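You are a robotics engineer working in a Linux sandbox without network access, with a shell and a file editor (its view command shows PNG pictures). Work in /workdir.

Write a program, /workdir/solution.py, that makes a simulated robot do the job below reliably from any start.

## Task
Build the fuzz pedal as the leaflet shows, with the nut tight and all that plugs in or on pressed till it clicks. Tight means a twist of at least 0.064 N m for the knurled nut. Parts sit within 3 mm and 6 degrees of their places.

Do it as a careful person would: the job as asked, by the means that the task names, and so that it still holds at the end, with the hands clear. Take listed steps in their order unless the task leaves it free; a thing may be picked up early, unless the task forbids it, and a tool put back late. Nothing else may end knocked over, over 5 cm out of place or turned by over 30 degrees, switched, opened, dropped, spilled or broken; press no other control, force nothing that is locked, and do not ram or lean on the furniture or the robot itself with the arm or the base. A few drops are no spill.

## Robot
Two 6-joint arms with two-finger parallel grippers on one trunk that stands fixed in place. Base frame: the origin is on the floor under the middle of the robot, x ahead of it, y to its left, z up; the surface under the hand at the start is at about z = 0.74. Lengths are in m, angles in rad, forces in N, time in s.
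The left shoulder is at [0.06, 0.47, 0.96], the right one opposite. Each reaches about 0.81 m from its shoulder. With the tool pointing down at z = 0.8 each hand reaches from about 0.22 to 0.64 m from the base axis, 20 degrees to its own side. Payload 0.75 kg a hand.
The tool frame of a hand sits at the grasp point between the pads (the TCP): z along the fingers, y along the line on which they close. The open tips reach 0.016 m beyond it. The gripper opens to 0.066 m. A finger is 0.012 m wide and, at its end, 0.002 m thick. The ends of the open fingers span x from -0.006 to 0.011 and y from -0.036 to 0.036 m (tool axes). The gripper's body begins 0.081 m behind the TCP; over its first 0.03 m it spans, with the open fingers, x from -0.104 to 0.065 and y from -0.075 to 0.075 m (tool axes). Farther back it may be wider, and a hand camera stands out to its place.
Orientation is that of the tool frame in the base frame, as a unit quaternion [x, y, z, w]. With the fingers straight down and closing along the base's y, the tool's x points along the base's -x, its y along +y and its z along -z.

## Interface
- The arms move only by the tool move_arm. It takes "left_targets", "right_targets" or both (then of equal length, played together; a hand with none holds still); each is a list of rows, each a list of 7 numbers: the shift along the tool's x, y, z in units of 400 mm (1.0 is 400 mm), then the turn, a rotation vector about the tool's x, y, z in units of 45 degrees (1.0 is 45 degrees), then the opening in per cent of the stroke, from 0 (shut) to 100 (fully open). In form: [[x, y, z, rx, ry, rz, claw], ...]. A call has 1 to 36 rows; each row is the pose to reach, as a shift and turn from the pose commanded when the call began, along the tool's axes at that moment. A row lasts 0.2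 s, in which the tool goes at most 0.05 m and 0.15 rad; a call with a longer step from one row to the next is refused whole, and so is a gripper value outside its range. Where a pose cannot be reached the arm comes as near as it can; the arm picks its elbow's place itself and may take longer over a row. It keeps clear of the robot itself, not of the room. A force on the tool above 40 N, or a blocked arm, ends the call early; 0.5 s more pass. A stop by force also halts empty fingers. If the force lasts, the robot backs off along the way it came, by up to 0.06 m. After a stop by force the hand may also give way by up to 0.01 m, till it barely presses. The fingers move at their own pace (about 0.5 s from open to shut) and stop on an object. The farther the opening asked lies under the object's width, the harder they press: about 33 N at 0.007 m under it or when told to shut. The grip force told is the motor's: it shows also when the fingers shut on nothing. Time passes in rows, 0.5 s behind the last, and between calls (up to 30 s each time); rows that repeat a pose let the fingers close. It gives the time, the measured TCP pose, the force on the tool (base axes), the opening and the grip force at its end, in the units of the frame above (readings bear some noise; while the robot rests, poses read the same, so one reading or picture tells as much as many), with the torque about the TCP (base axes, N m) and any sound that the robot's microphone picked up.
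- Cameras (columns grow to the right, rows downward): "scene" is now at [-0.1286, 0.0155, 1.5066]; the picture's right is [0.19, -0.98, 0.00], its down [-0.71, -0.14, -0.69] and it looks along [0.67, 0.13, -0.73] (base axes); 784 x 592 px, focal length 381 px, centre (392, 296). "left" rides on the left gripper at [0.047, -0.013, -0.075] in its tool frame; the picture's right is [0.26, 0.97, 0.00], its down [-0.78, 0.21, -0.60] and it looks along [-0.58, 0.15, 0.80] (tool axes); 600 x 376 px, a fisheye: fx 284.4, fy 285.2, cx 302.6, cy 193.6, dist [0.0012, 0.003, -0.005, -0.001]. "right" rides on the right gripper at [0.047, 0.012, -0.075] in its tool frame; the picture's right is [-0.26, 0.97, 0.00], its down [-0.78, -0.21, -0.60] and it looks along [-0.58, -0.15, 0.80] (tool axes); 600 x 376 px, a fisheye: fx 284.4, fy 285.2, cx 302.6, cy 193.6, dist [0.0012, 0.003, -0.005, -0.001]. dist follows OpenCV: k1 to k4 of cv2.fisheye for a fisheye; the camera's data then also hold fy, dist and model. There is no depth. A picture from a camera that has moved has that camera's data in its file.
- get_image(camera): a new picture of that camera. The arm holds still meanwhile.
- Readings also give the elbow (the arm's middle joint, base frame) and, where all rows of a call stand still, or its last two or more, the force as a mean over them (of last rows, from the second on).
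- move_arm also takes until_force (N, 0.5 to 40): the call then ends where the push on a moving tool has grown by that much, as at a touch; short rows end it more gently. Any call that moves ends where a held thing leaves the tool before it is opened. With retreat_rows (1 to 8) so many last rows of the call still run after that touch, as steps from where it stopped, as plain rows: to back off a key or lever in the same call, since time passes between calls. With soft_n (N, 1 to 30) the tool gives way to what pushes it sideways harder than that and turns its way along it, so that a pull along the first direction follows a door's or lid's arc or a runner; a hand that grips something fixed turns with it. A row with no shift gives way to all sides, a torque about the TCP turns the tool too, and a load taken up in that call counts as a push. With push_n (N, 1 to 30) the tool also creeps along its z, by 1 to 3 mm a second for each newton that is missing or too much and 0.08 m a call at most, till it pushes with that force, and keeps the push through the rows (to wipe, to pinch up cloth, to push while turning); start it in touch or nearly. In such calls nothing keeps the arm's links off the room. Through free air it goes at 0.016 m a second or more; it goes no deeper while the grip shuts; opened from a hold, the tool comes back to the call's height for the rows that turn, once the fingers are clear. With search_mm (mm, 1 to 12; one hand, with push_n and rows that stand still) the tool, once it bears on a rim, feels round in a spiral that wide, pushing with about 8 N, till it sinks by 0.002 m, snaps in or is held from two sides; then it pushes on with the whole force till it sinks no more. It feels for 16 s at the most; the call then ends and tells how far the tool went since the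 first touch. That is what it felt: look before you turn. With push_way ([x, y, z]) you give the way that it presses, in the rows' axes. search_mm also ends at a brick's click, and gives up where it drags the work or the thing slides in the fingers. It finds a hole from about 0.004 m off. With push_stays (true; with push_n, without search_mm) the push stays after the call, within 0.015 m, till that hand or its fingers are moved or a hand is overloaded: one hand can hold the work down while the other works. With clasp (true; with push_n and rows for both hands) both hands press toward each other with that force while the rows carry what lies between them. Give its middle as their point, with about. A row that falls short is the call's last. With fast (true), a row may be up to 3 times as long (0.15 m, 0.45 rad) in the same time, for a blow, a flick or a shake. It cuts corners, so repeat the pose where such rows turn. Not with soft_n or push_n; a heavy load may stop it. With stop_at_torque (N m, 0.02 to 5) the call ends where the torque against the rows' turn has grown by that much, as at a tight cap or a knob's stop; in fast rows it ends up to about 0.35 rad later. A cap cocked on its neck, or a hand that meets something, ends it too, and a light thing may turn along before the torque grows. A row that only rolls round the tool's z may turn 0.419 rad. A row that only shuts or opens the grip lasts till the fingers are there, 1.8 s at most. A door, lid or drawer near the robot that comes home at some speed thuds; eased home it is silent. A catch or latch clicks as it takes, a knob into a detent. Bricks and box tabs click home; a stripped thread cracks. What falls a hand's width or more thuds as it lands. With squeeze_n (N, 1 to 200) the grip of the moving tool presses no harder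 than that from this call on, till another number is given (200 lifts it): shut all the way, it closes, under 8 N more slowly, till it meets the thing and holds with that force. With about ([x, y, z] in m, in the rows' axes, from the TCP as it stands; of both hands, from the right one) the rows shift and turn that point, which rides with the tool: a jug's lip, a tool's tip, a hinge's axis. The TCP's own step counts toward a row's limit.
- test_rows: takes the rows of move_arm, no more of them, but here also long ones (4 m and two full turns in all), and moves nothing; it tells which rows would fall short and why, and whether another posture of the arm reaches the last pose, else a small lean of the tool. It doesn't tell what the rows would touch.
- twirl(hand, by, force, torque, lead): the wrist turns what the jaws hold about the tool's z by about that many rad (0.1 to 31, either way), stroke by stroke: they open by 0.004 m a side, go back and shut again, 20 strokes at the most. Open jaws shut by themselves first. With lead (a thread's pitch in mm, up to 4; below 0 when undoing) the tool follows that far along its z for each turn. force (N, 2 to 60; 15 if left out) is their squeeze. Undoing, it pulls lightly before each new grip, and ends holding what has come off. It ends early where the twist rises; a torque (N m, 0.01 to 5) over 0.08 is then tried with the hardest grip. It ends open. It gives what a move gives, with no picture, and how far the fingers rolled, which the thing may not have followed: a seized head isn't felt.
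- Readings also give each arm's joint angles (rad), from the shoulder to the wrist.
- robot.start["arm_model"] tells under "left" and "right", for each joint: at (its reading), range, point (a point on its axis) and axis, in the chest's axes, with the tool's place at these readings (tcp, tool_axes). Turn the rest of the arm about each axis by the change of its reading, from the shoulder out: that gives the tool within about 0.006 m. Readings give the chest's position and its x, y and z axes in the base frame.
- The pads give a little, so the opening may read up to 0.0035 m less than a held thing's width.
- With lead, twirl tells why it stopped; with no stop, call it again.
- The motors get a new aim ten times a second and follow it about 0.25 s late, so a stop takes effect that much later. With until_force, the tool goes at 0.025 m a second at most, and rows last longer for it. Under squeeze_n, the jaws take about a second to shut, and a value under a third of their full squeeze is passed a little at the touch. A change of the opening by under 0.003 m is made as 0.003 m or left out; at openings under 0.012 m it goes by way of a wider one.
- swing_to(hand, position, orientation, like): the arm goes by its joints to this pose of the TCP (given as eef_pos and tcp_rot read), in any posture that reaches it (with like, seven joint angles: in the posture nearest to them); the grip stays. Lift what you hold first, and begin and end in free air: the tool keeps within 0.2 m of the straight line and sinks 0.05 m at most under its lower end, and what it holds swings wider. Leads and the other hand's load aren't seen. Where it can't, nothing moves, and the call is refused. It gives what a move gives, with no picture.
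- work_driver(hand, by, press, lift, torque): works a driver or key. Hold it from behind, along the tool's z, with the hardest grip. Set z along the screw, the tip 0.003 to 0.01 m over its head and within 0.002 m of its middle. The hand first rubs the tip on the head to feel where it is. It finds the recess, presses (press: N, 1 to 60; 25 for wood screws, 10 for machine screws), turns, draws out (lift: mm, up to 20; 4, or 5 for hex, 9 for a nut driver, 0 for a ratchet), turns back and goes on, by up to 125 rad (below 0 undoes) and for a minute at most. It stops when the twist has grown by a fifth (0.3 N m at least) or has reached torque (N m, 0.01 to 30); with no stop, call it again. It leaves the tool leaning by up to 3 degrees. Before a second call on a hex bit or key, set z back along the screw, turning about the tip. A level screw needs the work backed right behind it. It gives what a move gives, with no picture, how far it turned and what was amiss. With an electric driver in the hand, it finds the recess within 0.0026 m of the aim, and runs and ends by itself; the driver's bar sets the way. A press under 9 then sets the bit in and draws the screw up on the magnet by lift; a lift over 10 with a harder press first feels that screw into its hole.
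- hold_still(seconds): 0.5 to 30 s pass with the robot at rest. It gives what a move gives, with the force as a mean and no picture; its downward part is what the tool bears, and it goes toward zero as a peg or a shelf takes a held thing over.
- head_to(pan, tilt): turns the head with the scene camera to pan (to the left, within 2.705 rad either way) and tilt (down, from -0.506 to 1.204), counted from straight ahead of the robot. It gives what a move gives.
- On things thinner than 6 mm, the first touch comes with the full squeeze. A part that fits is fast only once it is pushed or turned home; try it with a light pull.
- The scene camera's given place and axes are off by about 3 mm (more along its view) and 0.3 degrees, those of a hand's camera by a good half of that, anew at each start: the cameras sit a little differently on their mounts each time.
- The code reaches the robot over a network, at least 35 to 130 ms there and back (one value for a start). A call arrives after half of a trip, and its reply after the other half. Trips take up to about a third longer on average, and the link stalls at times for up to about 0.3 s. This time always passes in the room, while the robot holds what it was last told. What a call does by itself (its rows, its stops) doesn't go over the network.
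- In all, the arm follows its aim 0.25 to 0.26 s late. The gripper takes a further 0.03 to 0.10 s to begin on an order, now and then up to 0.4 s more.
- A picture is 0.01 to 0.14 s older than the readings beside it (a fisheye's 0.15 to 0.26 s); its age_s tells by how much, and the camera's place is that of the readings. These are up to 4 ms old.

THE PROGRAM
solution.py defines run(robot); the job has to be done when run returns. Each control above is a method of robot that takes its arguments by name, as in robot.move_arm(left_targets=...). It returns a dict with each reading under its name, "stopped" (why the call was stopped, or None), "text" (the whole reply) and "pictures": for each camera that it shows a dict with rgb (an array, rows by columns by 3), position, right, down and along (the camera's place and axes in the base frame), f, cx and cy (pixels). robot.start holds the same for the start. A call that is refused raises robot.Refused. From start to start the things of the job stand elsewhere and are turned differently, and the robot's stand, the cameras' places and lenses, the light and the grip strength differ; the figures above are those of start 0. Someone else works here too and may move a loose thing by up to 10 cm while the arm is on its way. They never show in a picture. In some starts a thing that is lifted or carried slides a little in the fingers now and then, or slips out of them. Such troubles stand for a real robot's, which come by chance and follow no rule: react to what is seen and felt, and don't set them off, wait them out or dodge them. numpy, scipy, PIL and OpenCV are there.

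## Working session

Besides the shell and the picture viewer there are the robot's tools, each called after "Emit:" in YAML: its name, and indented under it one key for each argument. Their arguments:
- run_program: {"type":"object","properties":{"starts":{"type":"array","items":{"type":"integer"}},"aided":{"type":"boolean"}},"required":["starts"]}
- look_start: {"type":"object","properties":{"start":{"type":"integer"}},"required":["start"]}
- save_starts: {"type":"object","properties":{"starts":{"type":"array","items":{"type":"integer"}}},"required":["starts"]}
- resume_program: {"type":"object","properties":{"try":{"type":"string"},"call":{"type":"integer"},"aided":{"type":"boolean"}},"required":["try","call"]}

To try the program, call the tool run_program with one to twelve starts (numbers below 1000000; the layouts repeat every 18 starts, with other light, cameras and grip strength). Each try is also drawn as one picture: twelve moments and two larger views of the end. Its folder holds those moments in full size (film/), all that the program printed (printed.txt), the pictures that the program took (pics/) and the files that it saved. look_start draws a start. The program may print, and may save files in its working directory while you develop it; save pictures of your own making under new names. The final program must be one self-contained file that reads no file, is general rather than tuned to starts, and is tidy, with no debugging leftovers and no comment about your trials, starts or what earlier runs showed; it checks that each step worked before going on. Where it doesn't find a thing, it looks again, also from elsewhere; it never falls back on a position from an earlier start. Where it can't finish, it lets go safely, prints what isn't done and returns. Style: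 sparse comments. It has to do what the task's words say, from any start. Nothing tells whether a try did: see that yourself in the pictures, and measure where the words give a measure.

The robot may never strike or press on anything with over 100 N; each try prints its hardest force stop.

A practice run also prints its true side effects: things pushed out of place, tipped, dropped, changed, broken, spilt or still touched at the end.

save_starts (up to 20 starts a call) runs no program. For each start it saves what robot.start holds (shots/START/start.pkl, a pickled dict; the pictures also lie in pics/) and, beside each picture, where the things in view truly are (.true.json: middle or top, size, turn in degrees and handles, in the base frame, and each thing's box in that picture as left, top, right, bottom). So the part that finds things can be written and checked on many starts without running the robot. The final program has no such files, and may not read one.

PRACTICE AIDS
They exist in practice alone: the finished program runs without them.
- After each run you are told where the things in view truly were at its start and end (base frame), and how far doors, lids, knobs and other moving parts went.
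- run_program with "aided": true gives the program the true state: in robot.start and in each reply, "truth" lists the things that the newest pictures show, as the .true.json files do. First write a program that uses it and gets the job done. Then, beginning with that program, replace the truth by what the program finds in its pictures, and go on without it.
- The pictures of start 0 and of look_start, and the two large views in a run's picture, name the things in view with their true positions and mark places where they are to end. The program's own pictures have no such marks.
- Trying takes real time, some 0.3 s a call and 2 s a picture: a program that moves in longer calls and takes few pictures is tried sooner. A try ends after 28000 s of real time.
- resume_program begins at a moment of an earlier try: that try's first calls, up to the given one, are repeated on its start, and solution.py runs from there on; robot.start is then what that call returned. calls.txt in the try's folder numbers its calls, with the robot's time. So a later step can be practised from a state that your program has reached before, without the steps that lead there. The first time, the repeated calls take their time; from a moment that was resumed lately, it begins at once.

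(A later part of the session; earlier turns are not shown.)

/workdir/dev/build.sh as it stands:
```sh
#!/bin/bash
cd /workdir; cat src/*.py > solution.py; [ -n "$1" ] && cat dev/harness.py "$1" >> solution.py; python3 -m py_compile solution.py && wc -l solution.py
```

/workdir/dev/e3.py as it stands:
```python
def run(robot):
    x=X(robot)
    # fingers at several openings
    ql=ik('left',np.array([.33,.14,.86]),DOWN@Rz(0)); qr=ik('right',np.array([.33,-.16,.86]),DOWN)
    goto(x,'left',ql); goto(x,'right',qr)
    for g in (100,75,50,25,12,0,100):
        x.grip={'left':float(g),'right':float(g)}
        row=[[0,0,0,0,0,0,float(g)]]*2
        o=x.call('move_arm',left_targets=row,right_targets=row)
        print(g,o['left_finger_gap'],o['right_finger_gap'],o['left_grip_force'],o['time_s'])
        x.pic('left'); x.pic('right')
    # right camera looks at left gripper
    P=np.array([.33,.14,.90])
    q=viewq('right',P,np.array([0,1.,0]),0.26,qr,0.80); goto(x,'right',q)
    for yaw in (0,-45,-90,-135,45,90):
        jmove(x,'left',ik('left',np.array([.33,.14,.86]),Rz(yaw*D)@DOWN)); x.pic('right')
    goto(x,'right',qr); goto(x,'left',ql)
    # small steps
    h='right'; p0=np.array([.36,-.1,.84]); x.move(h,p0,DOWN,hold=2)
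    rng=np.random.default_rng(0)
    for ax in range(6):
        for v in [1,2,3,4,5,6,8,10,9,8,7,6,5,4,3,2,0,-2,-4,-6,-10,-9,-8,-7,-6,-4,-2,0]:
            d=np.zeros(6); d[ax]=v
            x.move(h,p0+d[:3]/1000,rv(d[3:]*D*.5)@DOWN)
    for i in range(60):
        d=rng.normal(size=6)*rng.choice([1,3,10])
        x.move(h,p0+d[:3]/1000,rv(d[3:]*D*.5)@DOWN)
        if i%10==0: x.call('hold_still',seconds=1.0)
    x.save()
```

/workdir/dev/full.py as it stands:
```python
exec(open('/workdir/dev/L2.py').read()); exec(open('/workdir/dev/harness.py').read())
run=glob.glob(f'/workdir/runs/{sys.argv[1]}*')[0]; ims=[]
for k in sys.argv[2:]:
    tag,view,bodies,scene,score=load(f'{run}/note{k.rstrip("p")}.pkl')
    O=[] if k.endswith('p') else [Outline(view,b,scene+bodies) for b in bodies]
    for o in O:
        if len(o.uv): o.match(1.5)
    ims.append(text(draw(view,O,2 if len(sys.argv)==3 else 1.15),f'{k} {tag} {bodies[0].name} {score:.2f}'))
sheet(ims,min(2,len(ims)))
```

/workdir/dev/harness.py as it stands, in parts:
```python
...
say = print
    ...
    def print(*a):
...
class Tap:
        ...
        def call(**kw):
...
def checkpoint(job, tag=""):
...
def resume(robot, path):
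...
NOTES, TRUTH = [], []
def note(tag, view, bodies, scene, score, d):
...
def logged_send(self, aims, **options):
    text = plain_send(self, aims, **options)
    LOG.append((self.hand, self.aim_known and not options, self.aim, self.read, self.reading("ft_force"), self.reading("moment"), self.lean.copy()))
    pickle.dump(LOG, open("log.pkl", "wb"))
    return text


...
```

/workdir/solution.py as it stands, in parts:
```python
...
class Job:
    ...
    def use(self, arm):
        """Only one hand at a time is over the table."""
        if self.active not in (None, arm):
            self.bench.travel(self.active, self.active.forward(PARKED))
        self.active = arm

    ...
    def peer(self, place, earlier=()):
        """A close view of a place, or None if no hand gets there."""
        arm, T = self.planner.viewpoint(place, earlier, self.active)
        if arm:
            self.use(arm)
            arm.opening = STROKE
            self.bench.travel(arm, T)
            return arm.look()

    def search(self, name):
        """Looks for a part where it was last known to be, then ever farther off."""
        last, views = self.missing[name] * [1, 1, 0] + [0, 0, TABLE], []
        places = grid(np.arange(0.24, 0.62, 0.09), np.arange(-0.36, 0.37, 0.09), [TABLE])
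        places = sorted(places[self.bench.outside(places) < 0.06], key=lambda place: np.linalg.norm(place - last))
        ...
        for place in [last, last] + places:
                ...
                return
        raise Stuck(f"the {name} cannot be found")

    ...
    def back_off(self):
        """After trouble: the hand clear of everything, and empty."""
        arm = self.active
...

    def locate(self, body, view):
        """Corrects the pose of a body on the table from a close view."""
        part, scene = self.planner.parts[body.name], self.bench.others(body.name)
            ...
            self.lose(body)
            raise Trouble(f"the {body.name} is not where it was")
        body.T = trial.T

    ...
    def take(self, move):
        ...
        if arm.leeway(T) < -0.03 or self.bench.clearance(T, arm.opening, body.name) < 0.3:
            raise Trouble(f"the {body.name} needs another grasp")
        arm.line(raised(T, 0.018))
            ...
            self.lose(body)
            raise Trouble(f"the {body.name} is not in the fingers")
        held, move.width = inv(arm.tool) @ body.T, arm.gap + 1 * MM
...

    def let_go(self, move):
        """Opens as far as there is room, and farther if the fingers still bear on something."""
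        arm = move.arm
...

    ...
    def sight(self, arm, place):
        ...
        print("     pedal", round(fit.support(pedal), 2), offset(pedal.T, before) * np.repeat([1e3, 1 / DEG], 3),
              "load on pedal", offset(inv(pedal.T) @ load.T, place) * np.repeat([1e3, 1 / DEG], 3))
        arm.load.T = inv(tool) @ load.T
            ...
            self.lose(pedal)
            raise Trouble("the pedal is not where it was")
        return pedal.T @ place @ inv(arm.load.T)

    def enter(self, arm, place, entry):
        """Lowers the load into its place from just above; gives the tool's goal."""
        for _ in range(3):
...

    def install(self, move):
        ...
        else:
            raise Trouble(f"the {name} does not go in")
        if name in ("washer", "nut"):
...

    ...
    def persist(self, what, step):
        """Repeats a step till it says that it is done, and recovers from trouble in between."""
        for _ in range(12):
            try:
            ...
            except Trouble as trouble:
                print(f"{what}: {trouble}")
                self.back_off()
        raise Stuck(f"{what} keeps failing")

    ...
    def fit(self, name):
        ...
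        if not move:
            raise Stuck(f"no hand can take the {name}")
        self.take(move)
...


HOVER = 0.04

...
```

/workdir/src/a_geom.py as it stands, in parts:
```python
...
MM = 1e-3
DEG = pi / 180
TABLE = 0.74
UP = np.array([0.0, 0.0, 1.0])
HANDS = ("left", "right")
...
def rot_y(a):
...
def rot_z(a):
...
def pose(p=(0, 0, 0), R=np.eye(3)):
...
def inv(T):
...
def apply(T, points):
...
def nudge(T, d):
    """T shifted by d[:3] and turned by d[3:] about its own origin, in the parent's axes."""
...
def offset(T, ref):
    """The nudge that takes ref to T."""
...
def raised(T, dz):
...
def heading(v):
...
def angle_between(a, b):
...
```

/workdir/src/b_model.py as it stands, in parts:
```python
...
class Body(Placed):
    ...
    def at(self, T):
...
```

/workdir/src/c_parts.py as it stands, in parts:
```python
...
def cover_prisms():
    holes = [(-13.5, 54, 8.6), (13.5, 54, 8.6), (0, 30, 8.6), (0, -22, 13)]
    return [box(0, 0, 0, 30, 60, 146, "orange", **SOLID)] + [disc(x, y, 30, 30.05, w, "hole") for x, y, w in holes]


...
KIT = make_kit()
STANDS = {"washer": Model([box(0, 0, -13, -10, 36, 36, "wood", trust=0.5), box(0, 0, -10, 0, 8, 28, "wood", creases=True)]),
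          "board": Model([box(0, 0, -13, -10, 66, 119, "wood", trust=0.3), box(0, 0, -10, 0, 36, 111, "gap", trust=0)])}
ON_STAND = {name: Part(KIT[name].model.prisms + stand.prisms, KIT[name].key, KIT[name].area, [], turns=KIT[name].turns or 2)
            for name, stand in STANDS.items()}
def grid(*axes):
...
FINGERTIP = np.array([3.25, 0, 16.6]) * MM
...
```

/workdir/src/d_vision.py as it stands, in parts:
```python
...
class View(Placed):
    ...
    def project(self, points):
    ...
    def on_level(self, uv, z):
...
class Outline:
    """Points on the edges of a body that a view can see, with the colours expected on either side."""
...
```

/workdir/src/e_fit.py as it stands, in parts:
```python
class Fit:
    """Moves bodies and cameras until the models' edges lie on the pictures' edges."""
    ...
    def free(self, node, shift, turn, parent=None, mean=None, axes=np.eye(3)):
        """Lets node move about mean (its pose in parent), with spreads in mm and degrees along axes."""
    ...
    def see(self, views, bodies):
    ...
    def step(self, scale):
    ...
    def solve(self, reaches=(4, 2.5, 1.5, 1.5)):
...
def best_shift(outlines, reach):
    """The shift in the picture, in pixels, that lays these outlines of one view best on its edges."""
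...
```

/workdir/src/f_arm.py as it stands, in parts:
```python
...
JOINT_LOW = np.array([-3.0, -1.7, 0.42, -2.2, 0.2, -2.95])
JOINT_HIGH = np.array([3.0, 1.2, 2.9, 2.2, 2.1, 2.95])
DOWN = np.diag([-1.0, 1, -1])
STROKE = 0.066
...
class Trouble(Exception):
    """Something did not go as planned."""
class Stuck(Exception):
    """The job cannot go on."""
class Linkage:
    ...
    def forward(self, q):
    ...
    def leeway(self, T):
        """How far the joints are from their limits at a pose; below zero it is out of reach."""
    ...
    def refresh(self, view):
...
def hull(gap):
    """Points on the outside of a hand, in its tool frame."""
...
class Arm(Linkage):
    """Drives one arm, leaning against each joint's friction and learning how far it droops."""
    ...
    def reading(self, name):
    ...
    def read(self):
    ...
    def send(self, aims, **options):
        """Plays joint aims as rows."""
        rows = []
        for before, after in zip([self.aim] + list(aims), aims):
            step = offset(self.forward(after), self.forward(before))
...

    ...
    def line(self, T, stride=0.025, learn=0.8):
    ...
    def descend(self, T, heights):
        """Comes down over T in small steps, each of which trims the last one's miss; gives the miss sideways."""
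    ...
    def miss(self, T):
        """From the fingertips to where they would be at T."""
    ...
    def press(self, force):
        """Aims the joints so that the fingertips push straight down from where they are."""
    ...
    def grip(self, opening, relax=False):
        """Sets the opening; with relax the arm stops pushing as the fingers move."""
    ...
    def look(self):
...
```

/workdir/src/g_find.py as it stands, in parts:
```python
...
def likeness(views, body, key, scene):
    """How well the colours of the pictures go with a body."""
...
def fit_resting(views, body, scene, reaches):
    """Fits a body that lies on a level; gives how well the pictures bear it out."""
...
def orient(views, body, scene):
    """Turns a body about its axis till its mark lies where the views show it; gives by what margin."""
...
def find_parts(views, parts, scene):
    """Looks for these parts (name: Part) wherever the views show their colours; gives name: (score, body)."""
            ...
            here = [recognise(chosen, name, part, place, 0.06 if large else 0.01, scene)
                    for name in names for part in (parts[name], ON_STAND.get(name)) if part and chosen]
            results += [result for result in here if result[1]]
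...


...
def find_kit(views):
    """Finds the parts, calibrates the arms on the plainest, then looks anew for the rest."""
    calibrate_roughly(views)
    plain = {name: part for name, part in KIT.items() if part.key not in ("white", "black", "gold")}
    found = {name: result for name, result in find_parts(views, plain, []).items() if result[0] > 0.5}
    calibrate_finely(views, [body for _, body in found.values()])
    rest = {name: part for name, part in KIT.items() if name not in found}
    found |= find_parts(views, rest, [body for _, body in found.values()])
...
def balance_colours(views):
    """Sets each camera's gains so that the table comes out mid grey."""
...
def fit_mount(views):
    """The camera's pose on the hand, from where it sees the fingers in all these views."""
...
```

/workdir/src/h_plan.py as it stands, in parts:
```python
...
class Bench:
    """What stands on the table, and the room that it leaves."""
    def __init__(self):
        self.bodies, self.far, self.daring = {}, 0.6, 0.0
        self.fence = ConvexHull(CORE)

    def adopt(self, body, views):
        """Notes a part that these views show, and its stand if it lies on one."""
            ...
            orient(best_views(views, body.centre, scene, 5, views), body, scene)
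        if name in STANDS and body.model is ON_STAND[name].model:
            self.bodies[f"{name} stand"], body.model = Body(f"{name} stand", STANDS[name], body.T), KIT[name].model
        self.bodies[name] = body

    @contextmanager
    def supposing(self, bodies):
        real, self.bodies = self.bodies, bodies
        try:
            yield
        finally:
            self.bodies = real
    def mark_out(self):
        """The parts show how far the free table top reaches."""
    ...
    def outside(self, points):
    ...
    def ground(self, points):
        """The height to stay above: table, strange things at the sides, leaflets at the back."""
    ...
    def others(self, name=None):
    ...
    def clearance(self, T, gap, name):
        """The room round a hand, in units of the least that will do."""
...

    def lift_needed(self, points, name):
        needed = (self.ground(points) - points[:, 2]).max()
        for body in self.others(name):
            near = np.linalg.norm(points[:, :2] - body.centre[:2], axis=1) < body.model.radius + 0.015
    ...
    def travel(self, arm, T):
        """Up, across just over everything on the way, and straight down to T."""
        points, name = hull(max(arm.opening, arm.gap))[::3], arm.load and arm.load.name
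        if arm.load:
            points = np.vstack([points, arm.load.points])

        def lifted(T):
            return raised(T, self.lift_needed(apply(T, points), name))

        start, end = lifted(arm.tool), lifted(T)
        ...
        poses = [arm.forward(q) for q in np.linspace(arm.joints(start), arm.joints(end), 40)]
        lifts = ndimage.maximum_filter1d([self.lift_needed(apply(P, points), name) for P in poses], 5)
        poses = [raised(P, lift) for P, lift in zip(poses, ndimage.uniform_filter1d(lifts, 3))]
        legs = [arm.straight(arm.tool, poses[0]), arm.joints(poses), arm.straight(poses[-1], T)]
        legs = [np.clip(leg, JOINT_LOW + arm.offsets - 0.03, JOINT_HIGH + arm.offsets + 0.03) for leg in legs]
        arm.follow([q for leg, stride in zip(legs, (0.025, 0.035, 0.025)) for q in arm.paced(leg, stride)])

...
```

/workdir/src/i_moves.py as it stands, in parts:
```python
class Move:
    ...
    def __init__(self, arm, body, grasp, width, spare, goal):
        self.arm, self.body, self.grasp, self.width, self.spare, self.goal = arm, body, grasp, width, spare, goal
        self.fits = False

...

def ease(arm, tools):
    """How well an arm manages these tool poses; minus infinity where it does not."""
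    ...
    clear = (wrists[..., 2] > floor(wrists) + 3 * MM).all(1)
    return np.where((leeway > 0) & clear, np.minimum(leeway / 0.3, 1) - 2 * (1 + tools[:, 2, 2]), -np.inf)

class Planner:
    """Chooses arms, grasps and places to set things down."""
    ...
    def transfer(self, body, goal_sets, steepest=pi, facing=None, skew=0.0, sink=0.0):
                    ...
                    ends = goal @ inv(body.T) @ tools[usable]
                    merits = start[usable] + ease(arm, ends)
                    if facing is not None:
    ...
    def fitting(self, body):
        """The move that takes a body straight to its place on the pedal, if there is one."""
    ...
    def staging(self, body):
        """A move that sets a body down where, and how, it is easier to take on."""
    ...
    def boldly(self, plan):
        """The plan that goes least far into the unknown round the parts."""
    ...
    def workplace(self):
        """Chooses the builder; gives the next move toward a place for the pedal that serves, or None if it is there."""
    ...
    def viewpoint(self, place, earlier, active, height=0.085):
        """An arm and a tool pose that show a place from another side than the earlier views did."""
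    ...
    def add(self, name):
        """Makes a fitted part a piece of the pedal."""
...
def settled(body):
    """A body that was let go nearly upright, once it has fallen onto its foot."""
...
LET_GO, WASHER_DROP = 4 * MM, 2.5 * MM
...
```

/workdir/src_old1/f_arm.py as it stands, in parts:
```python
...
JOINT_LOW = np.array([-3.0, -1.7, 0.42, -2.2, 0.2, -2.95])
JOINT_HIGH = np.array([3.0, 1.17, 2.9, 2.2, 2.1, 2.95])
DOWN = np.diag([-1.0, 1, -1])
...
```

View /workdir/pics/m.png

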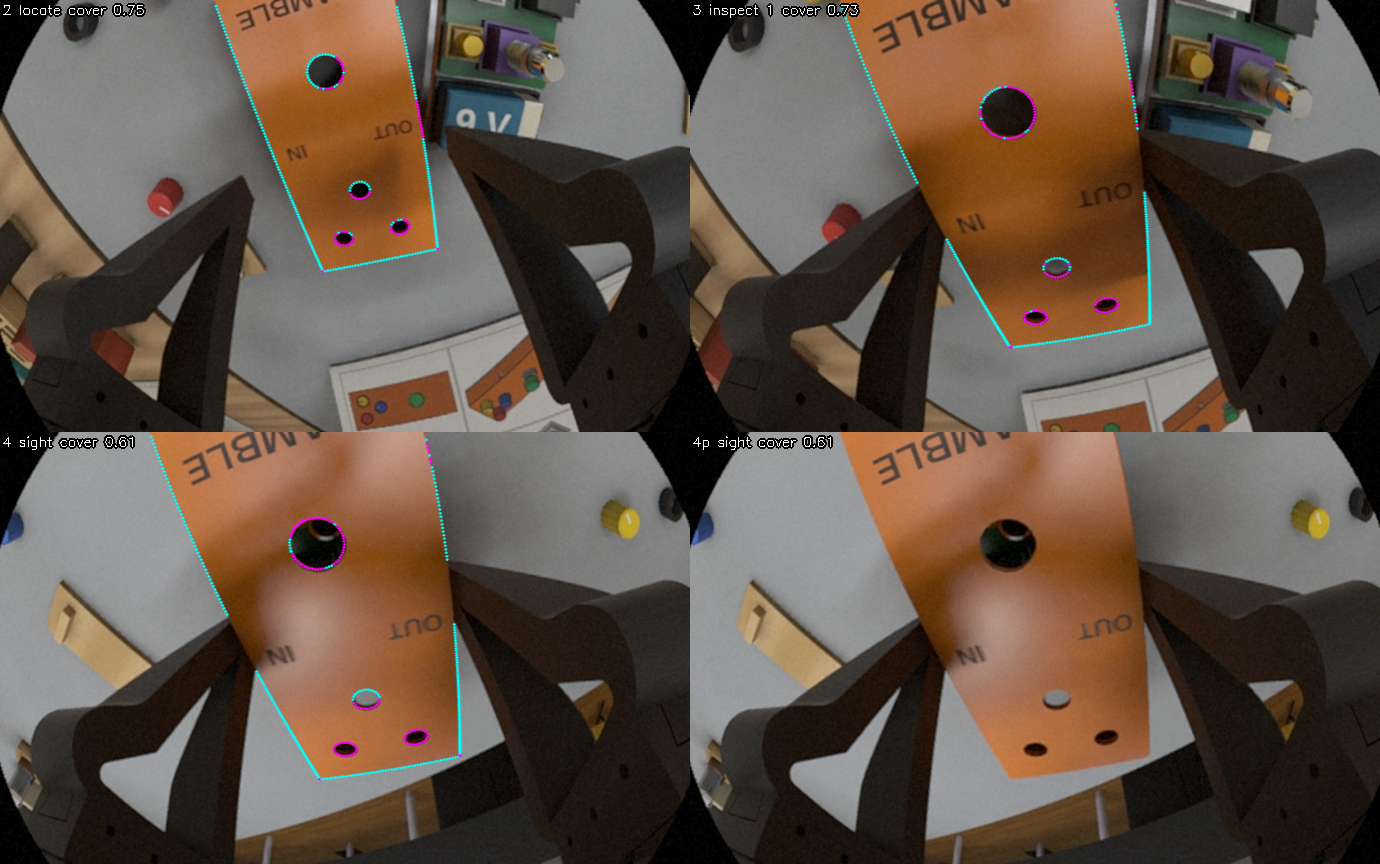

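```bash
cd /workdir && python3 - <<'E'
import re
def sub(f,a,b,n=1):
    s=open(f).read(); assert s.count(a)>=1,(f,a); open(f,'w').write(s.replace(a,b) if n==0 else s.replace(a,b,n))
sub('src/c_parts.py','holes = [(-13.5, 54, 8.6), (13.5, 54, 8.6), (0, 30, 8.6), (0, -22, 13)]','holes = [(-13.5, 54, 8), (13.5, 54, 8), (0, 30, 8), (0, -22, 12.5)]')
sub('src/g_find.py','''for name in names for part in (parts[name], ON_STAND.get(name)) if part and chosen]''','''for name in names for part in dict.fromkeys([parts[name], ON_STAND.get(name)]) if part and chosen]''')
sub('src/g_find.py','''    plain = {name: part for name, part in KIT.items() if''','''    kit = KIT | ON_STAND
    plain = {name: part for name, part in kit.items() if''')
sub('src/g_find.py','rest = {name: part for name, part in KIT.items()','rest = {name: part for name, part in kit.items()')
sub('src/f_arm.py','JOINT_HIGH = np.array([3.0, 1.2, 2.9, 2.2, 2.1, 2.95])','JOINT_HIGH = np.array([3.0, 1.17, 2.9, 2.2, 2.1, 2.95])')
sub('src/f_arm.py','''        rows = []
        for before, after in zip([self.aim] + list(aims), aims):''','''        rows, aims = [], np.clip(aims, JOINT_LOW - 0.1, JOINT_HIGH + 0.045)
        for before, after in zip([self.aim, *aims], aims):''')
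sub('src/h_plan.py','''        self.bodies, self.far, self.daring = {}, 0.6, 0.0
''','''        self.bodies, self.missing, self.far, self.daring = {}, {}, 0.6, 0.0
''')
sub('src/h_plan.py','''        self.bodies[name] = body

''','''        self.bodies[name] = body
        self.missing.pop(name, None)

    def lose(self, body):
        """A body is to be looked for; till it is found, it is still avoided where it was."""
        self.missing[body.name] = body.centre

''')
sub('src/h_plan.py','''        if name in STANDS and body.model is ON_STAND[name].model:
''','''        if name in STANDS and len(body.model.prisms) > len(KIT[name].model.prisms):
''')
sub('src/h_plan.py','''    def lift_needed(self, points, name):
        needed = (self.ground(points) - points[:, 2]).max()
''','''    def lift_needed(self, points, name, cruise=0.0):
        needed = (np.maximum(self.ground(points), TABLE + cruise) - points[:, 2]).max()
''')
sub('src/h_plan.py','''        """Up, across just over everything on the way, and straight down to T."""
        points, name = hull(max(arm.opening, arm.gap))[::3], arm.load and arm.load.name
        if arm.load:
            points = np.vstack([points, arm.load.points])

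        def lifted(T):
            return raised(T, self.lift_needed(apply(T, points), name))
''','''        """Up, across over everything on the way, and straight down to T; a load is carried low."""
        points, name = hull(max(arm.opening, arm.gap))[::3], arm.load and arm.load.name
        cruise = 0.05 if self.missing or not arm.load else 0.0
        if arm.load:
            points = np.vstack([points, arm.load.points, apply(arm.load.T, arm.load.model.lattice)])

        def lifted(T):
            return raised(T, self.lift_needed(apply(T, points), name, cruise))
''')
sub('src/h_plan.py','self.lift_needed(apply(P, points), name) for P','self.lift_needed(apply(P, points), name, cruise) for P')
sub('src/h_plan.py','''        legs = [np.clip(leg, JOINT_LOW + arm.offsets - 0.03, JOINT_HIGH + arm.offsets + 0.03) for leg in legs]
''','''        legs = [np.clip(leg, JOINT_LOW + arm.offsets - 0.08, JOINT_HIGH + arm.offsets + 0.04) for leg in legs]
''')
sub('src/i_moves.py','def ease(arm, tools):','def ease(arm, tools, margin=0.0):')
sub('src/i_moves.py','np.where((leeway > 0) & clear','np.where((leeway > margin) & clear')
sub('src/i_moves.py','merits = start[usable] + ease(arm, ends)','merits = start[usable] + ease(arm, ends, 0.02 if facing is None else 0.07)')
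E
cat > src/j_job.py <<'E'


# ---------------------------------------------------------------- the job

SURVEY = np.array([[0.68, -0.24, 2.46, -0.05, 1.03, -0.6], [0.18, 0.27, 1.83, -0.13, 1.07, -1.58],
                   [0.39, 0.67, 1.13, -0.19, 1.12, -2.69], [0.76, 0.27, 1.83, -0.13, 1.05, -1.79],
                   [0.97, 0.37, 1.74, 0.02, 0.98, -0.61], [0.9, 0.56, 1.41, -0.3, 1.11, -0.14],
                   [0.74, 0.71, 1.24, -0.06, 0.97, -0.02], [0.77, 0.7, 1.22, 0.3, 1.29, 0.74],
                   [0.59, 0.92, 0.73, -0.02, 1.43, 0.07], [0.31, 0.47, 1.51, 0.04, 1.28, 0.03],
                   [0.56, 0.39, 1.63, 0.13, 1.09, 1.56], [0.65, 0.17, 1.98, 0.02, 0.88, 2.73],
                   [0.17, 0.55, 1.34, 0.03, 0.96, 2.77]])
PARKED = np.array([-0.15, 0.0, 2.0, 0.0, 1.14, 0.0])
HOVER = 0.04


class Job:
    def __init__(self, robot):
        readings = dict(robot.start)
        self.arms = [Arm(robot, hand, readings) for hand in HANDS]
        self.bench, self.active, self.move = Bench(), None, None
        self.planner = Planner(self.bench, self.arms)

    @property
    def pedal(self):
        return self.bench.bodies["base"]

    def use(self, arm):
        """Only one hand at a time is over the table."""
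        if self.active not in (None, arm):
            self.bench.travel(self.active, self.active.forward(PARKED))
        self.active = arm

    def survey(self):
        for arm in self.arms:
            self.bench.travel(arm, arm.forward(PARKED))
        views = []
        for arm in self.arms:
            self.use(arm)
            own = []
            for q in SURVEY:
                self.bench.travel(arm, arm.forward(q))
                own.append(arm.look())
            arm.balance = balance_colours(own)
            arm.refresh(own[0])
            arm.mount = fit_mount(own)
            views += [arm.view(view.picture, view.read, view.gap) for view in own]
        found = find_kit(views)
        print({n: round(float(s), 2) for n, (s, b) in found.items()})  #D
        for name in KIT:
            score, body = found.get(name, (0, None))
            if score > 0.45:
                self.bench.bodies[name] = body
            else:
                self.bench.missing[name] = body.centre if body else np.array([0.42, 0, TABLE])
        for body in self.bench.others():
            self.bench.adopt(body, views)
        self.bench.mark_out()

    def peer(self, place, earlier=()):
        """A close view of a place, or None if no hand gets there."""
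        arm, T = self.planner.viewpoint(place, earlier, self.active)
        if arm:
            self.use(arm)
            arm.opening = STROKE
            self.bench.travel(arm, T)
            return arm.look()

    def search(self, name):
        """Looks for a part where it was last known to be, then ever farther off."""
        last, views = self.bench.missing[name] * [1, 1, 0] + [0, 0, TABLE], []
        places = grid(np.arange(0.24, 0.62, 0.09), np.arange(-0.36, 0.37, 0.09), [TABLE])
        places = sorted(places[self.bench.outside(places) < 0.06], key=lambda place: np.linalg.norm(place - last))
        scene = [body for body in self.bench.others() if not body.name.startswith(name)]
        for place in [last, last] + places:
            views += filter(None, [self.peer(place, views)])
            score, body = find_parts(views[-6:], {name: self.planner.parts[name]}, scene).get(name, (0, None))
            if body: note("search", views[-1], [body], scene, score, np.r_[body.centre - last, 0, 0, 0])  #D
            if len(views) > 1 and score > max(0.52 - 0.025 * len(views), 0.3):
                return self.bench.adopt(body, views)
        raise Stuck(f"the {name} cannot be found")

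    def holding(self, arm):
        return abs(arm.gap - self.move.width) < 3 * MM

    def back_off(self):
        """After trouble: the hand clear of everything, and empty."""
        arm = self.active
        if arm.load and self.holding(arm):
            arm.line(raised(arm.tool, 0.02), learn=0)
            self.move.goal = self.move.body.T
            self.put_down(self.move)
        elif arm.load:
            self.bench.lose(arm.load.at(arm.tool @ arm.load.T))
            arm.load = None
        else:
            arm.line(raised(arm.tool, 0.03), learn=0)

    def locate(self, body, view):
        """Corrects the pose of a body on the table from a close view."""
        part, scene = self.planner.parts[body.name], self.bench.others(body.name)
        trial, centre = body.at(body.T), body.centre
        shift = best_shift([Outline(view, trial, scene)], 14)
        trial.shift(np.r_[view.on_level(view.project(centre) + shift, centre[2]) - centre, 0, 0, 0])
        support = fit_resting([view], trial, scene, (4, 2.5, 1.5))
        score = max(support, (support + likeness([view], trial, part.key, scene)) / 2)
        if body.name.endswith("knob") and body.T[2, 2] > 0.9:
            orient([view], trial, scene)
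        note("locate", view, [trial], scene, score, offset(trial.T, body.T))  #D
        if score < 0.3:
            self.bench.lose(body)
            raise Trouble(f"the {body.name} is not where it was")
        body.T = trial.T

    def inspect(self, arm, view):
        """Corrects the pose of the load in the hand; tells whether it still sits as it was gripped."""
        load, key = arm.load, self.planner.parts[arm.load.name].key
        tool, scene = view.T @ inv(arm.mount), self.bench.others(load.name)

        def trial(start, shift, turn):
            body = load.at(tool @ start)
            fit = Fit(scene).free(body, shift, turn, axes=tool[:3, :3]).see([view], [body]).solve((6, 4, 2.5, 1.5))
            return (fit.support() + likeness([view], body, key, scene)) / 2, inv(tool) @ body.T

        score, T = trial(self.move.held, [0.8, 0.2, 0.12], [0.3, 0.4, 1])
        firm = np.linalg.norm(apply(T, load.model.centres[0]) - apply(self.move.held, load.model.centres[0])) < 2 * MM
        if score < 0.33 or not firm:
            slides = itertools.product((0, 3, -3, 6, -6), (0, 4), (0, 12, -12))
            starts = [pose(FINGERTIP + [x * MM, 0, z * MM], rot_y(turn * DEG)) @ pose(-FINGERTIP) @ self.move.held for x, z, turn in slides]
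            other, slid = max((trial(start, [2, 0.3, 1.5], [1.5, 5, 3]) for start in starts), key=lambda result: result[0])
            print("   slid?", round(score, 2), round(other, 2), offset(slid, self.move.held) * np.repeat([1e3, 1 / DEG], 3))  #D
            if other > score + 0.08 or not firm:
                score, T, firm = other, slid, False
        note(f"inspect {firm}", view, [load.at(tool @ T)], scene, score, offset(T, self.move.held))  #D
        load.T = T
        return firm

    def take(self, move):
        arm, body, self.move = move.arm, move.body, move
        self.use(arm)
        arm.opening = move.width + move.spare
        self.bench.travel(arm, raised(body.T @ move.grasp, HOVER))
        self.locate(body, arm.look())
        T = body.T @ move.grasp
        if arm.leeway(T) < -0.03 or self.bench.clearance(T, arm.opening, body.name) < 0.3:
            raise Trouble(f"the {body.name} needs another grasp")
        arm.line(raised(T, 0.018))
        if body.name in STANDS:
            arm.descend(T, np.array([9, 5, 2]) * MM)
        tips = apply(T, hull(move.width))[:, 2].min() - TABLE
        arm.line(raised(T, -1.5 * MM * (tips < 1.2 * MM)), learn=0)
        print("take", arm.hand, body.name, "miss", arm.miss(T) * 1e3, "tilt", round(angle_between(T[:3, 2], -UP) / DEG))  #D
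        if arm.miss(T)[2] > -4 * MM:
            arm.grip(0)
        print("gap", arm.gap, move.width, arm.reading("grip_force"), "miss", arm.miss(T) * 1e3)  #D
        if arm.opening or not 0.6 * move.width < arm.gap < move.width + 3 * MM:
            arm.grip(move.width + move.spare)
            self.bench.lose(body)
            raise Trouble(f"the {body.name} is not in the fingers")
        held, move.width = inv(arm.tool) @ body.T, arm.gap + 1 * MM
        held[1, 3] = inv(move.grasp)[1, 3]
        move.held = pose(held[:3, 3], inv(move.grasp)[:3, :3])
        arm.load = body.at(move.held)
        del self.bench.bodies[body.name]
        arm.line(raised(arm.tool, 0.02))
        self.inspect(arm, arm.look())

    def let_go(self, move):
        """Opens as far as there is room, and farther if the fingers still bear on something."""
        arm = move.arm
        body, arm.load = arm.load.at(arm.tool @ arm.load.T), None
        room = {spare: min(self.bench.clearance(arm.tool, move.width + spare, None), 1) for spare in (10 * MM, 7 * MM, LET_GO)}
        arm.grip(move.width + max(room, key=lambda spare: room[spare] + 10 * spare), relax=True)
        for _ in range(3):
            if arm.reading("grip_force") > 3:
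                arm.grip(arm.opening + 4 * MM)
        print("let go", arm.gap, arm.reading("grip_force"))  #D
        return body

    def put_down(self, move):
        arm = move.arm
        level = arm.load.at(move.goal).points[:, 2].min()

        def landing():
            T = move.goal @ inv(arm.load.T)
            if arm.leeway(T) < -0.02 or self.bench.clearance(T, move.width, None) < 0:
                T = move.goal @ move.grasp
            return raised(T, max(level - apply(T, arm.load.points)[:, 2].min(), TABLE - apply(T, hull(move.width))[:, 2].min()))

        self.bench.travel(arm, raised(landing(), 0.012))
        self.inspect(arm, arm.look())
        T = landing()
        arm.line(raised(T, -1.5 * MM), stride=0.006, learn=0)
        print("put", arm.miss(T) * 1e3, arm.reading("ft_force"), "tilt", round(angle_between(T[:3, 2], -UP) / DEG))  #D
        body = settled(self.let_go(move))
        body.T = raised(body.T, level - body.points[:, 2].min())
        self.bench.bodies[body.name] = body
        arm.line(raised(arm.tool, 0.02))

    def sight(self, arm, views):
        """Corrects the pedal's pose from views of a hand that holds a part."""
        pedal = self.pedal.at(self.pedal.T)
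        for view in views:
            view.others = [arm.load.at(view.T @ inv(arm.mount) @ arm.load.T)]
        flat = pose([*pedal.T[:2, 3], TABLE], rot_z(heading(pedal.T[:, 0])))
        fit = Fit(self.bench.others("base")).see(views, [pedal]).free(pedal, [3, 3, 1], [0.5, 0.5, 2], mean=flat).solve((6, 4, 2.5, 1.5))
        note("sight", views[-1], [pedal], self.bench.others("base"), fit.support(), offset(pedal.T, self.pedal.T))  #D
        if fit.support() < 0.2:
            self.bench.lose(self.pedal)
            raise Trouble("the pedal is not where it was")
        self.pedal.T = pedal.T

    def sight_aside(self, arm, T):
        """Sights the pedal from both sides of a tool pose at which the load hides it."""
        views = []
        for side in (1, -1):
            aside = nudge(T, np.r_[self.pedal.T[:3, 0] * side * 0.07, 0, 0, 0])
            if arm.leeway(aside) > 0:
                self.bench.travel(arm, aside)
                views.append(arm.look())
        self.sight(arm, views)

    def aim(self, arm, place):
        """The tool pose that brings the load to its place, by a new picture."""
        view = arm.look()
        if not self.inspect(arm, view):
            raise Trouble(f"the {arm.load.name} has slid in the fingers")
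        if arm.load.name != "cover":
            self.sight(arm, [view])
        print("      load on pedal", offset(inv(self.pedal.T) @ arm.tool @ arm.load.T, place) * np.repeat([1e3, 1 / DEG], 3))  #D
        return self.pedal.T @ place @ inv(arm.load.T)

    def enter(self, arm, place, entry):
        """Lowers the load into its place from just above; gives the tool's goal."""
        if arm.load.name == "cover":
            self.sight_aside(arm, raised(self.pedal.T @ place @ inv(arm.load.T), 0.065))
            self.bench.travel(arm, raised(self.pedal.T @ place @ inv(arm.load.T), 0.065))
        else:
            self.bench.travel(arm, raised(self.pedal.T @ place @ inv(arm.load.T), entry + 0.016))
        for _ in range(3):
            arm.line(raised(self.aim(arm, place), entry + 0.009), 0.005)
            T = self.aim(arm, place)
            if arm.descend(T, entry + np.array([6.5, 4, 2]) * MM) < 1.4 * MM:
                break
            print("AGAIN", -arm.miss(T) * 1e3)  #D
            arm.line(raised(T, entry + 0.014))
        b = arm.miss(T)  #D
        arm.line(raised(T, -0.001), 0.002, learn=0)
        print("ENTER", -b * 1e3, -arm.miss(T) * 1e3, arm.reading("ft_force"))  #D
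        return T

    def install(self, move):
        arm, name = move.arm, move.body.name
        part, place = KIT[name], inv(self.pedal.T) @ move.goal
        for attempt in range(6):
            arm.clicked = False
            T = self.enter(arm, place, part.entry)
            if name in ("washer", "nut"):
                break
            for force in (8, 14, 20, 26):
                if arm.clicked or -arm.miss(T)[2] > part.entry + 0.5 * MM and force > 8:
                    break
                arm.press(force)
                print("PRESS", force, -arm.miss(T) * 1e3, arm.reading("ft_force"))  #D
            arm.press(3)
            if arm.clicked or name == "cover" and -arm.miss(T)[2] < 2.5 * MM:
                break
            arm.line(raised(T, part.entry + 0.014), 0.005, learn=0)
        else:
            raise Trouble(f"the {name} does not go in")
        self.let_go(move)
        arm.line(raised(arm.tool, 0.03), learn=0)
        self.planner.add(name)
        note("done", arm.look(), [self.pedal], [], 0, np.zeros(6))  #D

    def persist(self, what, step):
        """Repeats a step till it says that it is done, and recovers from trouble in between."""
        for _ in range(12):
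            try:
                for lost in list(self.bench.missing):
                    self.search(lost)
                if step():
                    return
            except Trouble as trouble:
                print(f"{what}: {trouble}")
                self.back_off()
        raise Stuck(f"{what} keeps failing")

    def arrange(self):
        move = self.planner.workplace()
        if move:
            self.take(move)
            self.put_down(move)
        return not move or move.body.name == "base"

    def fit(self, name):
        body = self.bench.bodies[name]
        move = self.planner.boldly(lambda: self.planner.fitting(body) or self.planner.staging(body))
        if not move:
            raise Stuck(f"no hand can take the {name}")
        self.take(move)
        if move.fits:
            self.install(move)
        else:
            self.put_down(move)
        return move.fits
E
sed -i 's/^        self.fits = False$/        self.fits, self.held = False, inv(grasp)/' src/i_moves.py
cat > dev/x9.py <<'E'
def run(robot):
    job=resume(robot,'/workdir/runs/033_start14/ck559.pkl'); job.planner.parts.update({k:v for k,v in KIT.items() if k!='base'})
    job.bench.missing={}; job.bench.bodies['cover'].model=KIT['cover'].model
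    job.bench.lose(job.bench.bodies['cover'])
    try:
        for name in ['cover','washer']:
            print('=====',name)
            job.persist(f"fitting the {name}", lambda: job.fit(name))
            checkpoint(job,name)
    except Stuck as e:
        say("STUCK", e)
        checkpoint(job,'stuck')
E
sed -i 's/for _ in range(12):/for _ in range(TRIES):/' src/j_job.py; sed -i 's/^HOVER = 0.04$/HOVER, TRIES = 0.04, 12/' src/j_job.py; echo "TRIES = 2" >> dev/x9.py; dev/build.sh dev/x9.py
```

```text
1972 solution.py
```

Emit:
resume_program:
  try: "033_start14"
  call: 559
  aided: true

```text
start 14: the program ran to its end; ended at 1004 s after 64 calls; force stops 0; side effects: none; picture: runs/035_start14/film.png
truly, at the start (base frame, m): pedal base middle [0.448, -0.029, 0.75], turned -95.0 degrees; pedal cover middle [0.45, -0.141, 0.755], turned -92.0 degrees; switch washer middle [0.509, -0.262, 0.754], turned -95.0 degrees; circuit board middle [0.476, 0.102, 0.756], turned -90.0 degrees; pedal battery middle [0.286, 0.044, 0.748], turned -92.0 degrees; transistor middle [0.531, 0.194, 0.745], turned 131.0 degrees; transistor middle [0.61, 0.267, 0.745], turned 57.0 degrees; white jack socket middle [0.515, 0.037, 0.747], turned -37.0 degrees; black jack socket middle [0.577, -0.106, 0.747], turned -117.0 degrees; red potentiometer middle [0.33, 0.216, 0.748], turned -110.0 degrees; yellow potentiometer middle [0.349, 0.061, 0.748], turned 174.0 degrees; blue potentiometer middle [0.38, 0.16, 0.748], turned -167.0 degrees; foot switch middle [0.337, -0.152, 0.748], turned -78.0 degrees; knurled nut middle [0.341, -0.257, 0.744], turned 126.0 degrees; red knob middle [0.453, -0.27, 0.748], turned -64.0 degrees; yellow knob middle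 [0.356, -0.205, 0.748], turned -82.0 degrees
truly, at the end (base frame, m): pedal base middle [0.426, -0.075, 0.75], turned 66.0 degrees; pedal cover middle [0.426, -0.074, 0.76], turned 66.0 degrees; switch washer middle [0.445, -0.083, 0.776], turned -147.0 degrees; red potentiometer middle [0.371, -0.065, 0.773], turned -115.0 degrees; yellow potentiometer middle [0.382, -0.04, 0.773], turned -114.0 degrees; blue potentiometer middle [0.398, -0.062, 0.773], turned 66.0 degrees; foot switch middle [0.446, -0.084, 0.777], turned 67.0 degrees; knurled nut middle [0.341, -0.257, 0.744], turned 126.0 degrees; red knob middle [0.453, -0.27, 0.748], turned -64.0 degrees; yellow knob middle [0.356, -0.205, 0.748], turned -82.0 degrees; blue knob middle [0.594, 0.069, 0.748], turned 138.0 degrees; switch topper middle [0.274, -0.199, 0.746], turned -34.0 degrees; thumb nut middle [0.424, 0.602, 0.906], turned -90.0 degrees; guard cage middle [0.424, 0.67, 0.857], turned -90.0 degrees; valve shield middle [0.424, 0.67, 0.838], turned -90.0 degrees; parts rest middle [0.479, 0.094, 0.746], turned -89.0 degrees
```

```bash
cd /workdir && cut -c1-170 runs/035_start14/log.txt | head -90
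```

```text
===== cover
  note 0 search cover score 0.74 d [  0.11 -17.16  14.85] [0. 0. 0.]
  note 1 search cover score 0.72 d [ -0.02 -16.92  15.11] [0. 0. 0.]
  note 2 locate cover score 0.75 d [ 0.27  0.06 -0.72] [ 0.23 -0.18  0.04]
take right cover miss [ 0.39 -0.66  0.08] tilt 0
gap 0.0594 0.06 32.8 miss [ 0.4  -0.46  0.38]
  note 3 inspect True cover score 0.73 d [-0.05 -0.09  0.06] [ 0.24 -0.2   0.14]
  note 4 sight base score 0.63 d [-0.6   0.2  -1.36] [-0.39  0.36  0.51]
  note 5 inspect True cover score 0.55 d [ 0.04 -0.18  0.18] [ 0.41 -0.28  0.12]
      load on pedal [-5.42  3.15 58.03 -0.15  0.75  0.05]
  note 6 inspect True cover score 0.62 d [ 0.05 -0.12  0.07] [ 0.26 -0.32  0.11]
      load on pedal [ 3.39 -1.21 33.89 -0.13 -0.4   0.05]
AGAIN [ 2.6   2.48 28.37]
  note 7 inspect True cover score 0.64 d [ 0.   -0.13  0.11] [ 0.25 -0.32  0.12]
      load on pedal [-1.24  1.9  32.71  0.42  0.3  -0.07]
  note 8 inspect True cover score 0.65 d [-0.02 -0.12  0.1 ] [ 0.24 -0.31  0.12]
      load on pedal [-1.3   0.74 30.68 -0.04  0.21 -0.04]
AGAIN [ 1.37  0.66 26.96]
  note 9 inspect True cover score 0.63 d [ 0.02 -0.13  0.1 ] [ 0.22 -0.35  0.11]
      load on pedal [-2.6   0.4  34.38  0.18  0.52 -0.07]
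  note 10 inspect True cover score 0.63 d [-0.07 -0.11  0.08] [ 0.21 -0.3   0.12]
      load on pedal [ 0.57 -0.51 32.38 -0.08 -0.11 -0.05]
ENTER [-0.64 -0.78 22.8 ] [0.22 0.44 1.7 ] [-1.7 -1.6  7.7]
PRESS 8 [0.22 0.44 1.6 ] [ 0.8  1.9 15.2]
PRESS 14 [0.22 0.44 1.4 ] [-0.7 -1.2 17.1]
PRESS 20 [0.25 0.68 1.3 ] [-0.3 -0.3 23.6]
PRESS 26 [0.25 0.78 0.8 ] [ 1.1  1.  24.7]
let go 0.0661 0.1
  note 11 done base score 0.00 d [0. 0. 0.] [0. 0. 0.]
== checkpoint 602 cover t=971.0 real=28
===== washer
  note 12 locate washer score 0.78 d [-0.27  0.31 -0.03] [-0.06  0.07  2.83]
take right washer miss [-0.61 -0.14 -0.48] tilt 0
gap 0.0207 0.022 32.5 miss [-0.39  0.19 -0.01]
   slid? 0.22 0.24 [-0.23  0.11  1.77 -0.5   5.72 -1.5 ]
  note 13 inspect True washer score 0.22 d [-0.06  0.16 -0.  ] [ 0.1  -0.02  0.09]
   slid? 0.29 0.29 [-0.26  0.06  0.39  0.35  0.1   1.04]
  note 14 inspect True washer score 0.29 d [-0.07  0.12 -0.  ] [ 0.03 -0.01  0.31]
  note 15 sight base score 0.70 d [ 0.09 -0.74  1.69] [-0.32 -0.93  0.35]
      load on pedal [-0.24  3.43 33.3   1.41  0.15 -0.15]
   slid? 0.3 0.31 [-0.3   0.03  0.51  0.39 -0.29 -1.08]
  note 16 inspect True washer score 0.30 d [-0.07  0.11 -0.  ] [ 0.04 -0.03 -0.21]
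  note 17 sight base score 0.72 d [ 0.07  0.05 -0.01] [ 0.09  0.12 -0.17]
      load on pedal [-1.36 -1.59 29.79 -0.34  0.22  0.46]
ENTER [-0.57 -0.25 24.09] [0.05 0.27 0.19] [-0.2  0.7  1.5]
let go 0.0316 0.1
  note 18 done base score 0.00 d [0. 0. 0.] [0. 0. 0.]
== checkpoint 623 washer t=1003.8 real=44
```

```bash
cd /workdir && export OMP_NUM_THREADS=1 && python3 dev/full.py 035 4 11p 16 18p
```

```text
(no output)
```

View /workdir/pics/m.png

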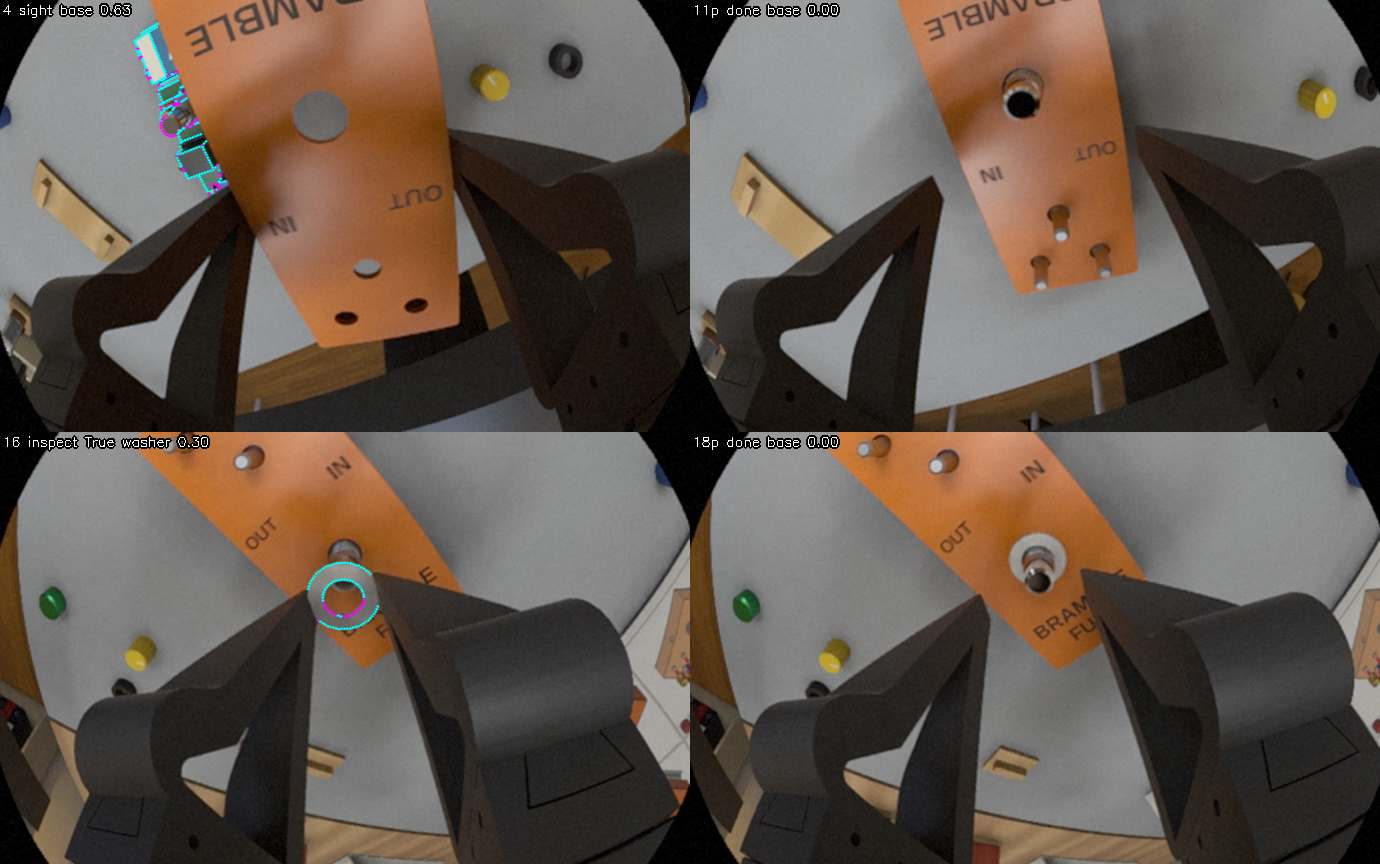

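```bash
cd /workdir && cat > dev/x9.py <<'E'
def truth_of(*names):
    return [(t['name'][:8],t['centre'],t['yaw'],t['tilt']) for t in TRUTH if any(n in t['name'] for n in names)]
def run(robot):
    job=resume(robot,'/workdir/runs/035_start14/ck623.pkl')
    body=job.bench.bodies['nut']
    move=job.planner.boldly(lambda: job.planner.fitting(body))
    job.take(move); arm=move.arm
    place=raised(inv(job.pedal.T)@move.goal,0.0075)
    T=job.enter(arm,place,0.013)
    note("on", arm.look(), [job.pedal], [], 0, np.zeros(6)); print(truth_of('knurled','cover'))
    checkpoint(job,'nut on')
    for i in range(4):
        r=arm.call("twirl", hand=arm.hand, by=6.28, force=15, torque=0.1, lead=1.0)
        print("TWIRL", -arm.miss(T) * 1e3, arm.reading("ft_force"), arm.reading("moment"), arm.read, arm.gap)
        note("twirled", arm.look(), [job.pedal], [], 0, np.zeros(6)); print(truth_of('knurled','cover'))
E
dev/build.sh dev/x9.py
```

```text
1974 solution.py
```

Emit:
resume_program:
  try: "035_start14"
  call: 623
  aided: true

```text
start 14: the program ran to its end; ended at 1350 s after 24 calls; force stops 0; side effects: fz cover is still touched; picture: runs/036_start14/film.png
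truly, at the start (base frame, m): pedal base middle [0.448, -0.029, 0.75], turned -95.0 degrees; pedal cover middle [0.45, -0.141, 0.755], turned -92.0 degrees; switch washer middle [0.509, -0.262, 0.754], turned -95.0 degrees; circuit board middle [0.476, 0.102, 0.756], turned -90.0 degrees; pedal battery middle [0.286, 0.044, 0.748], turned -92.0 degrees; transistor middle [0.531, 0.194, 0.745], turned 131.0 degrees; transistor middle [0.61, 0.267, 0.745], turned 57.0 degrees; white jack socket middle [0.515, 0.037, 0.747], turned -37.0 degrees; black jack socket middle [0.577, -0.106, 0.747], turned -117.0 degrees; red potentiometer middle [0.33, 0.216, 0.748], turned -110.0 degrees; yellow potentiometer middle [0.349, 0.061, 0.748], turned 174.0 degrees; blue potentiometer middle [0.38, 0.16, 0.748], turned -167.0 degrees; foot switch middle [0.337, -0.152, 0.748], turned -78.0 degrees; knurled nut middle [0.341, -0.257, 0.744], turned 126.0 degrees; red knob middle [0.453, -0.27, 0.748], turned -64.0 degrees; yellow knob middle [0.356, -0.205, 0.748], turned -82.0 degrees
truly, at the end (base frame, m): pedal cover middle [0.429, -0.075, 0.76], turned 67.0 degrees; switch washer middle [0.448, -0.083, 0.776], turned 122.0 degrees; red potentiometer middle [0.373, -0.066, 0.773], turned -113.0 degrees; yellow potentiometer middle [0.384, -0.041, 0.773], turned -113.0 degrees; blue potentiometer middle [0.401, -0.063, 0.773], turned 67.0 degrees; foot switch middle [0.449, -0.083, 0.778], turned 68.0 degrees; knurled nut middle [0.449, -0.083, 0.786], turned 134.0 degrees; red knob middle [0.453, -0.27, 0.748], turned -64.0 degrees; yellow knob middle [0.356, -0.205, 0.748], turned -82.0 degrees; blue knob middle [0.594, 0.069, 0.748], turned 138.0 degrees; switch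 topper middle [0.274, -0.199, 0.746], turned -34.0 degrees; thumb nut middle [0.424, 0.602, 0.906], turned -90.0 degrees; guard cage middle [0.424, 0.67, 0.857], turned -90.0 degrees; parts rest middle [0.479, 0.094, 0.746], turned -89.0 degrees; valve shield middle [0.424, 0.67, 0.838], turned -90.0 degrees; washer rest middle [0.509, -0.262, 0.746], turned -95.0 degrees
```

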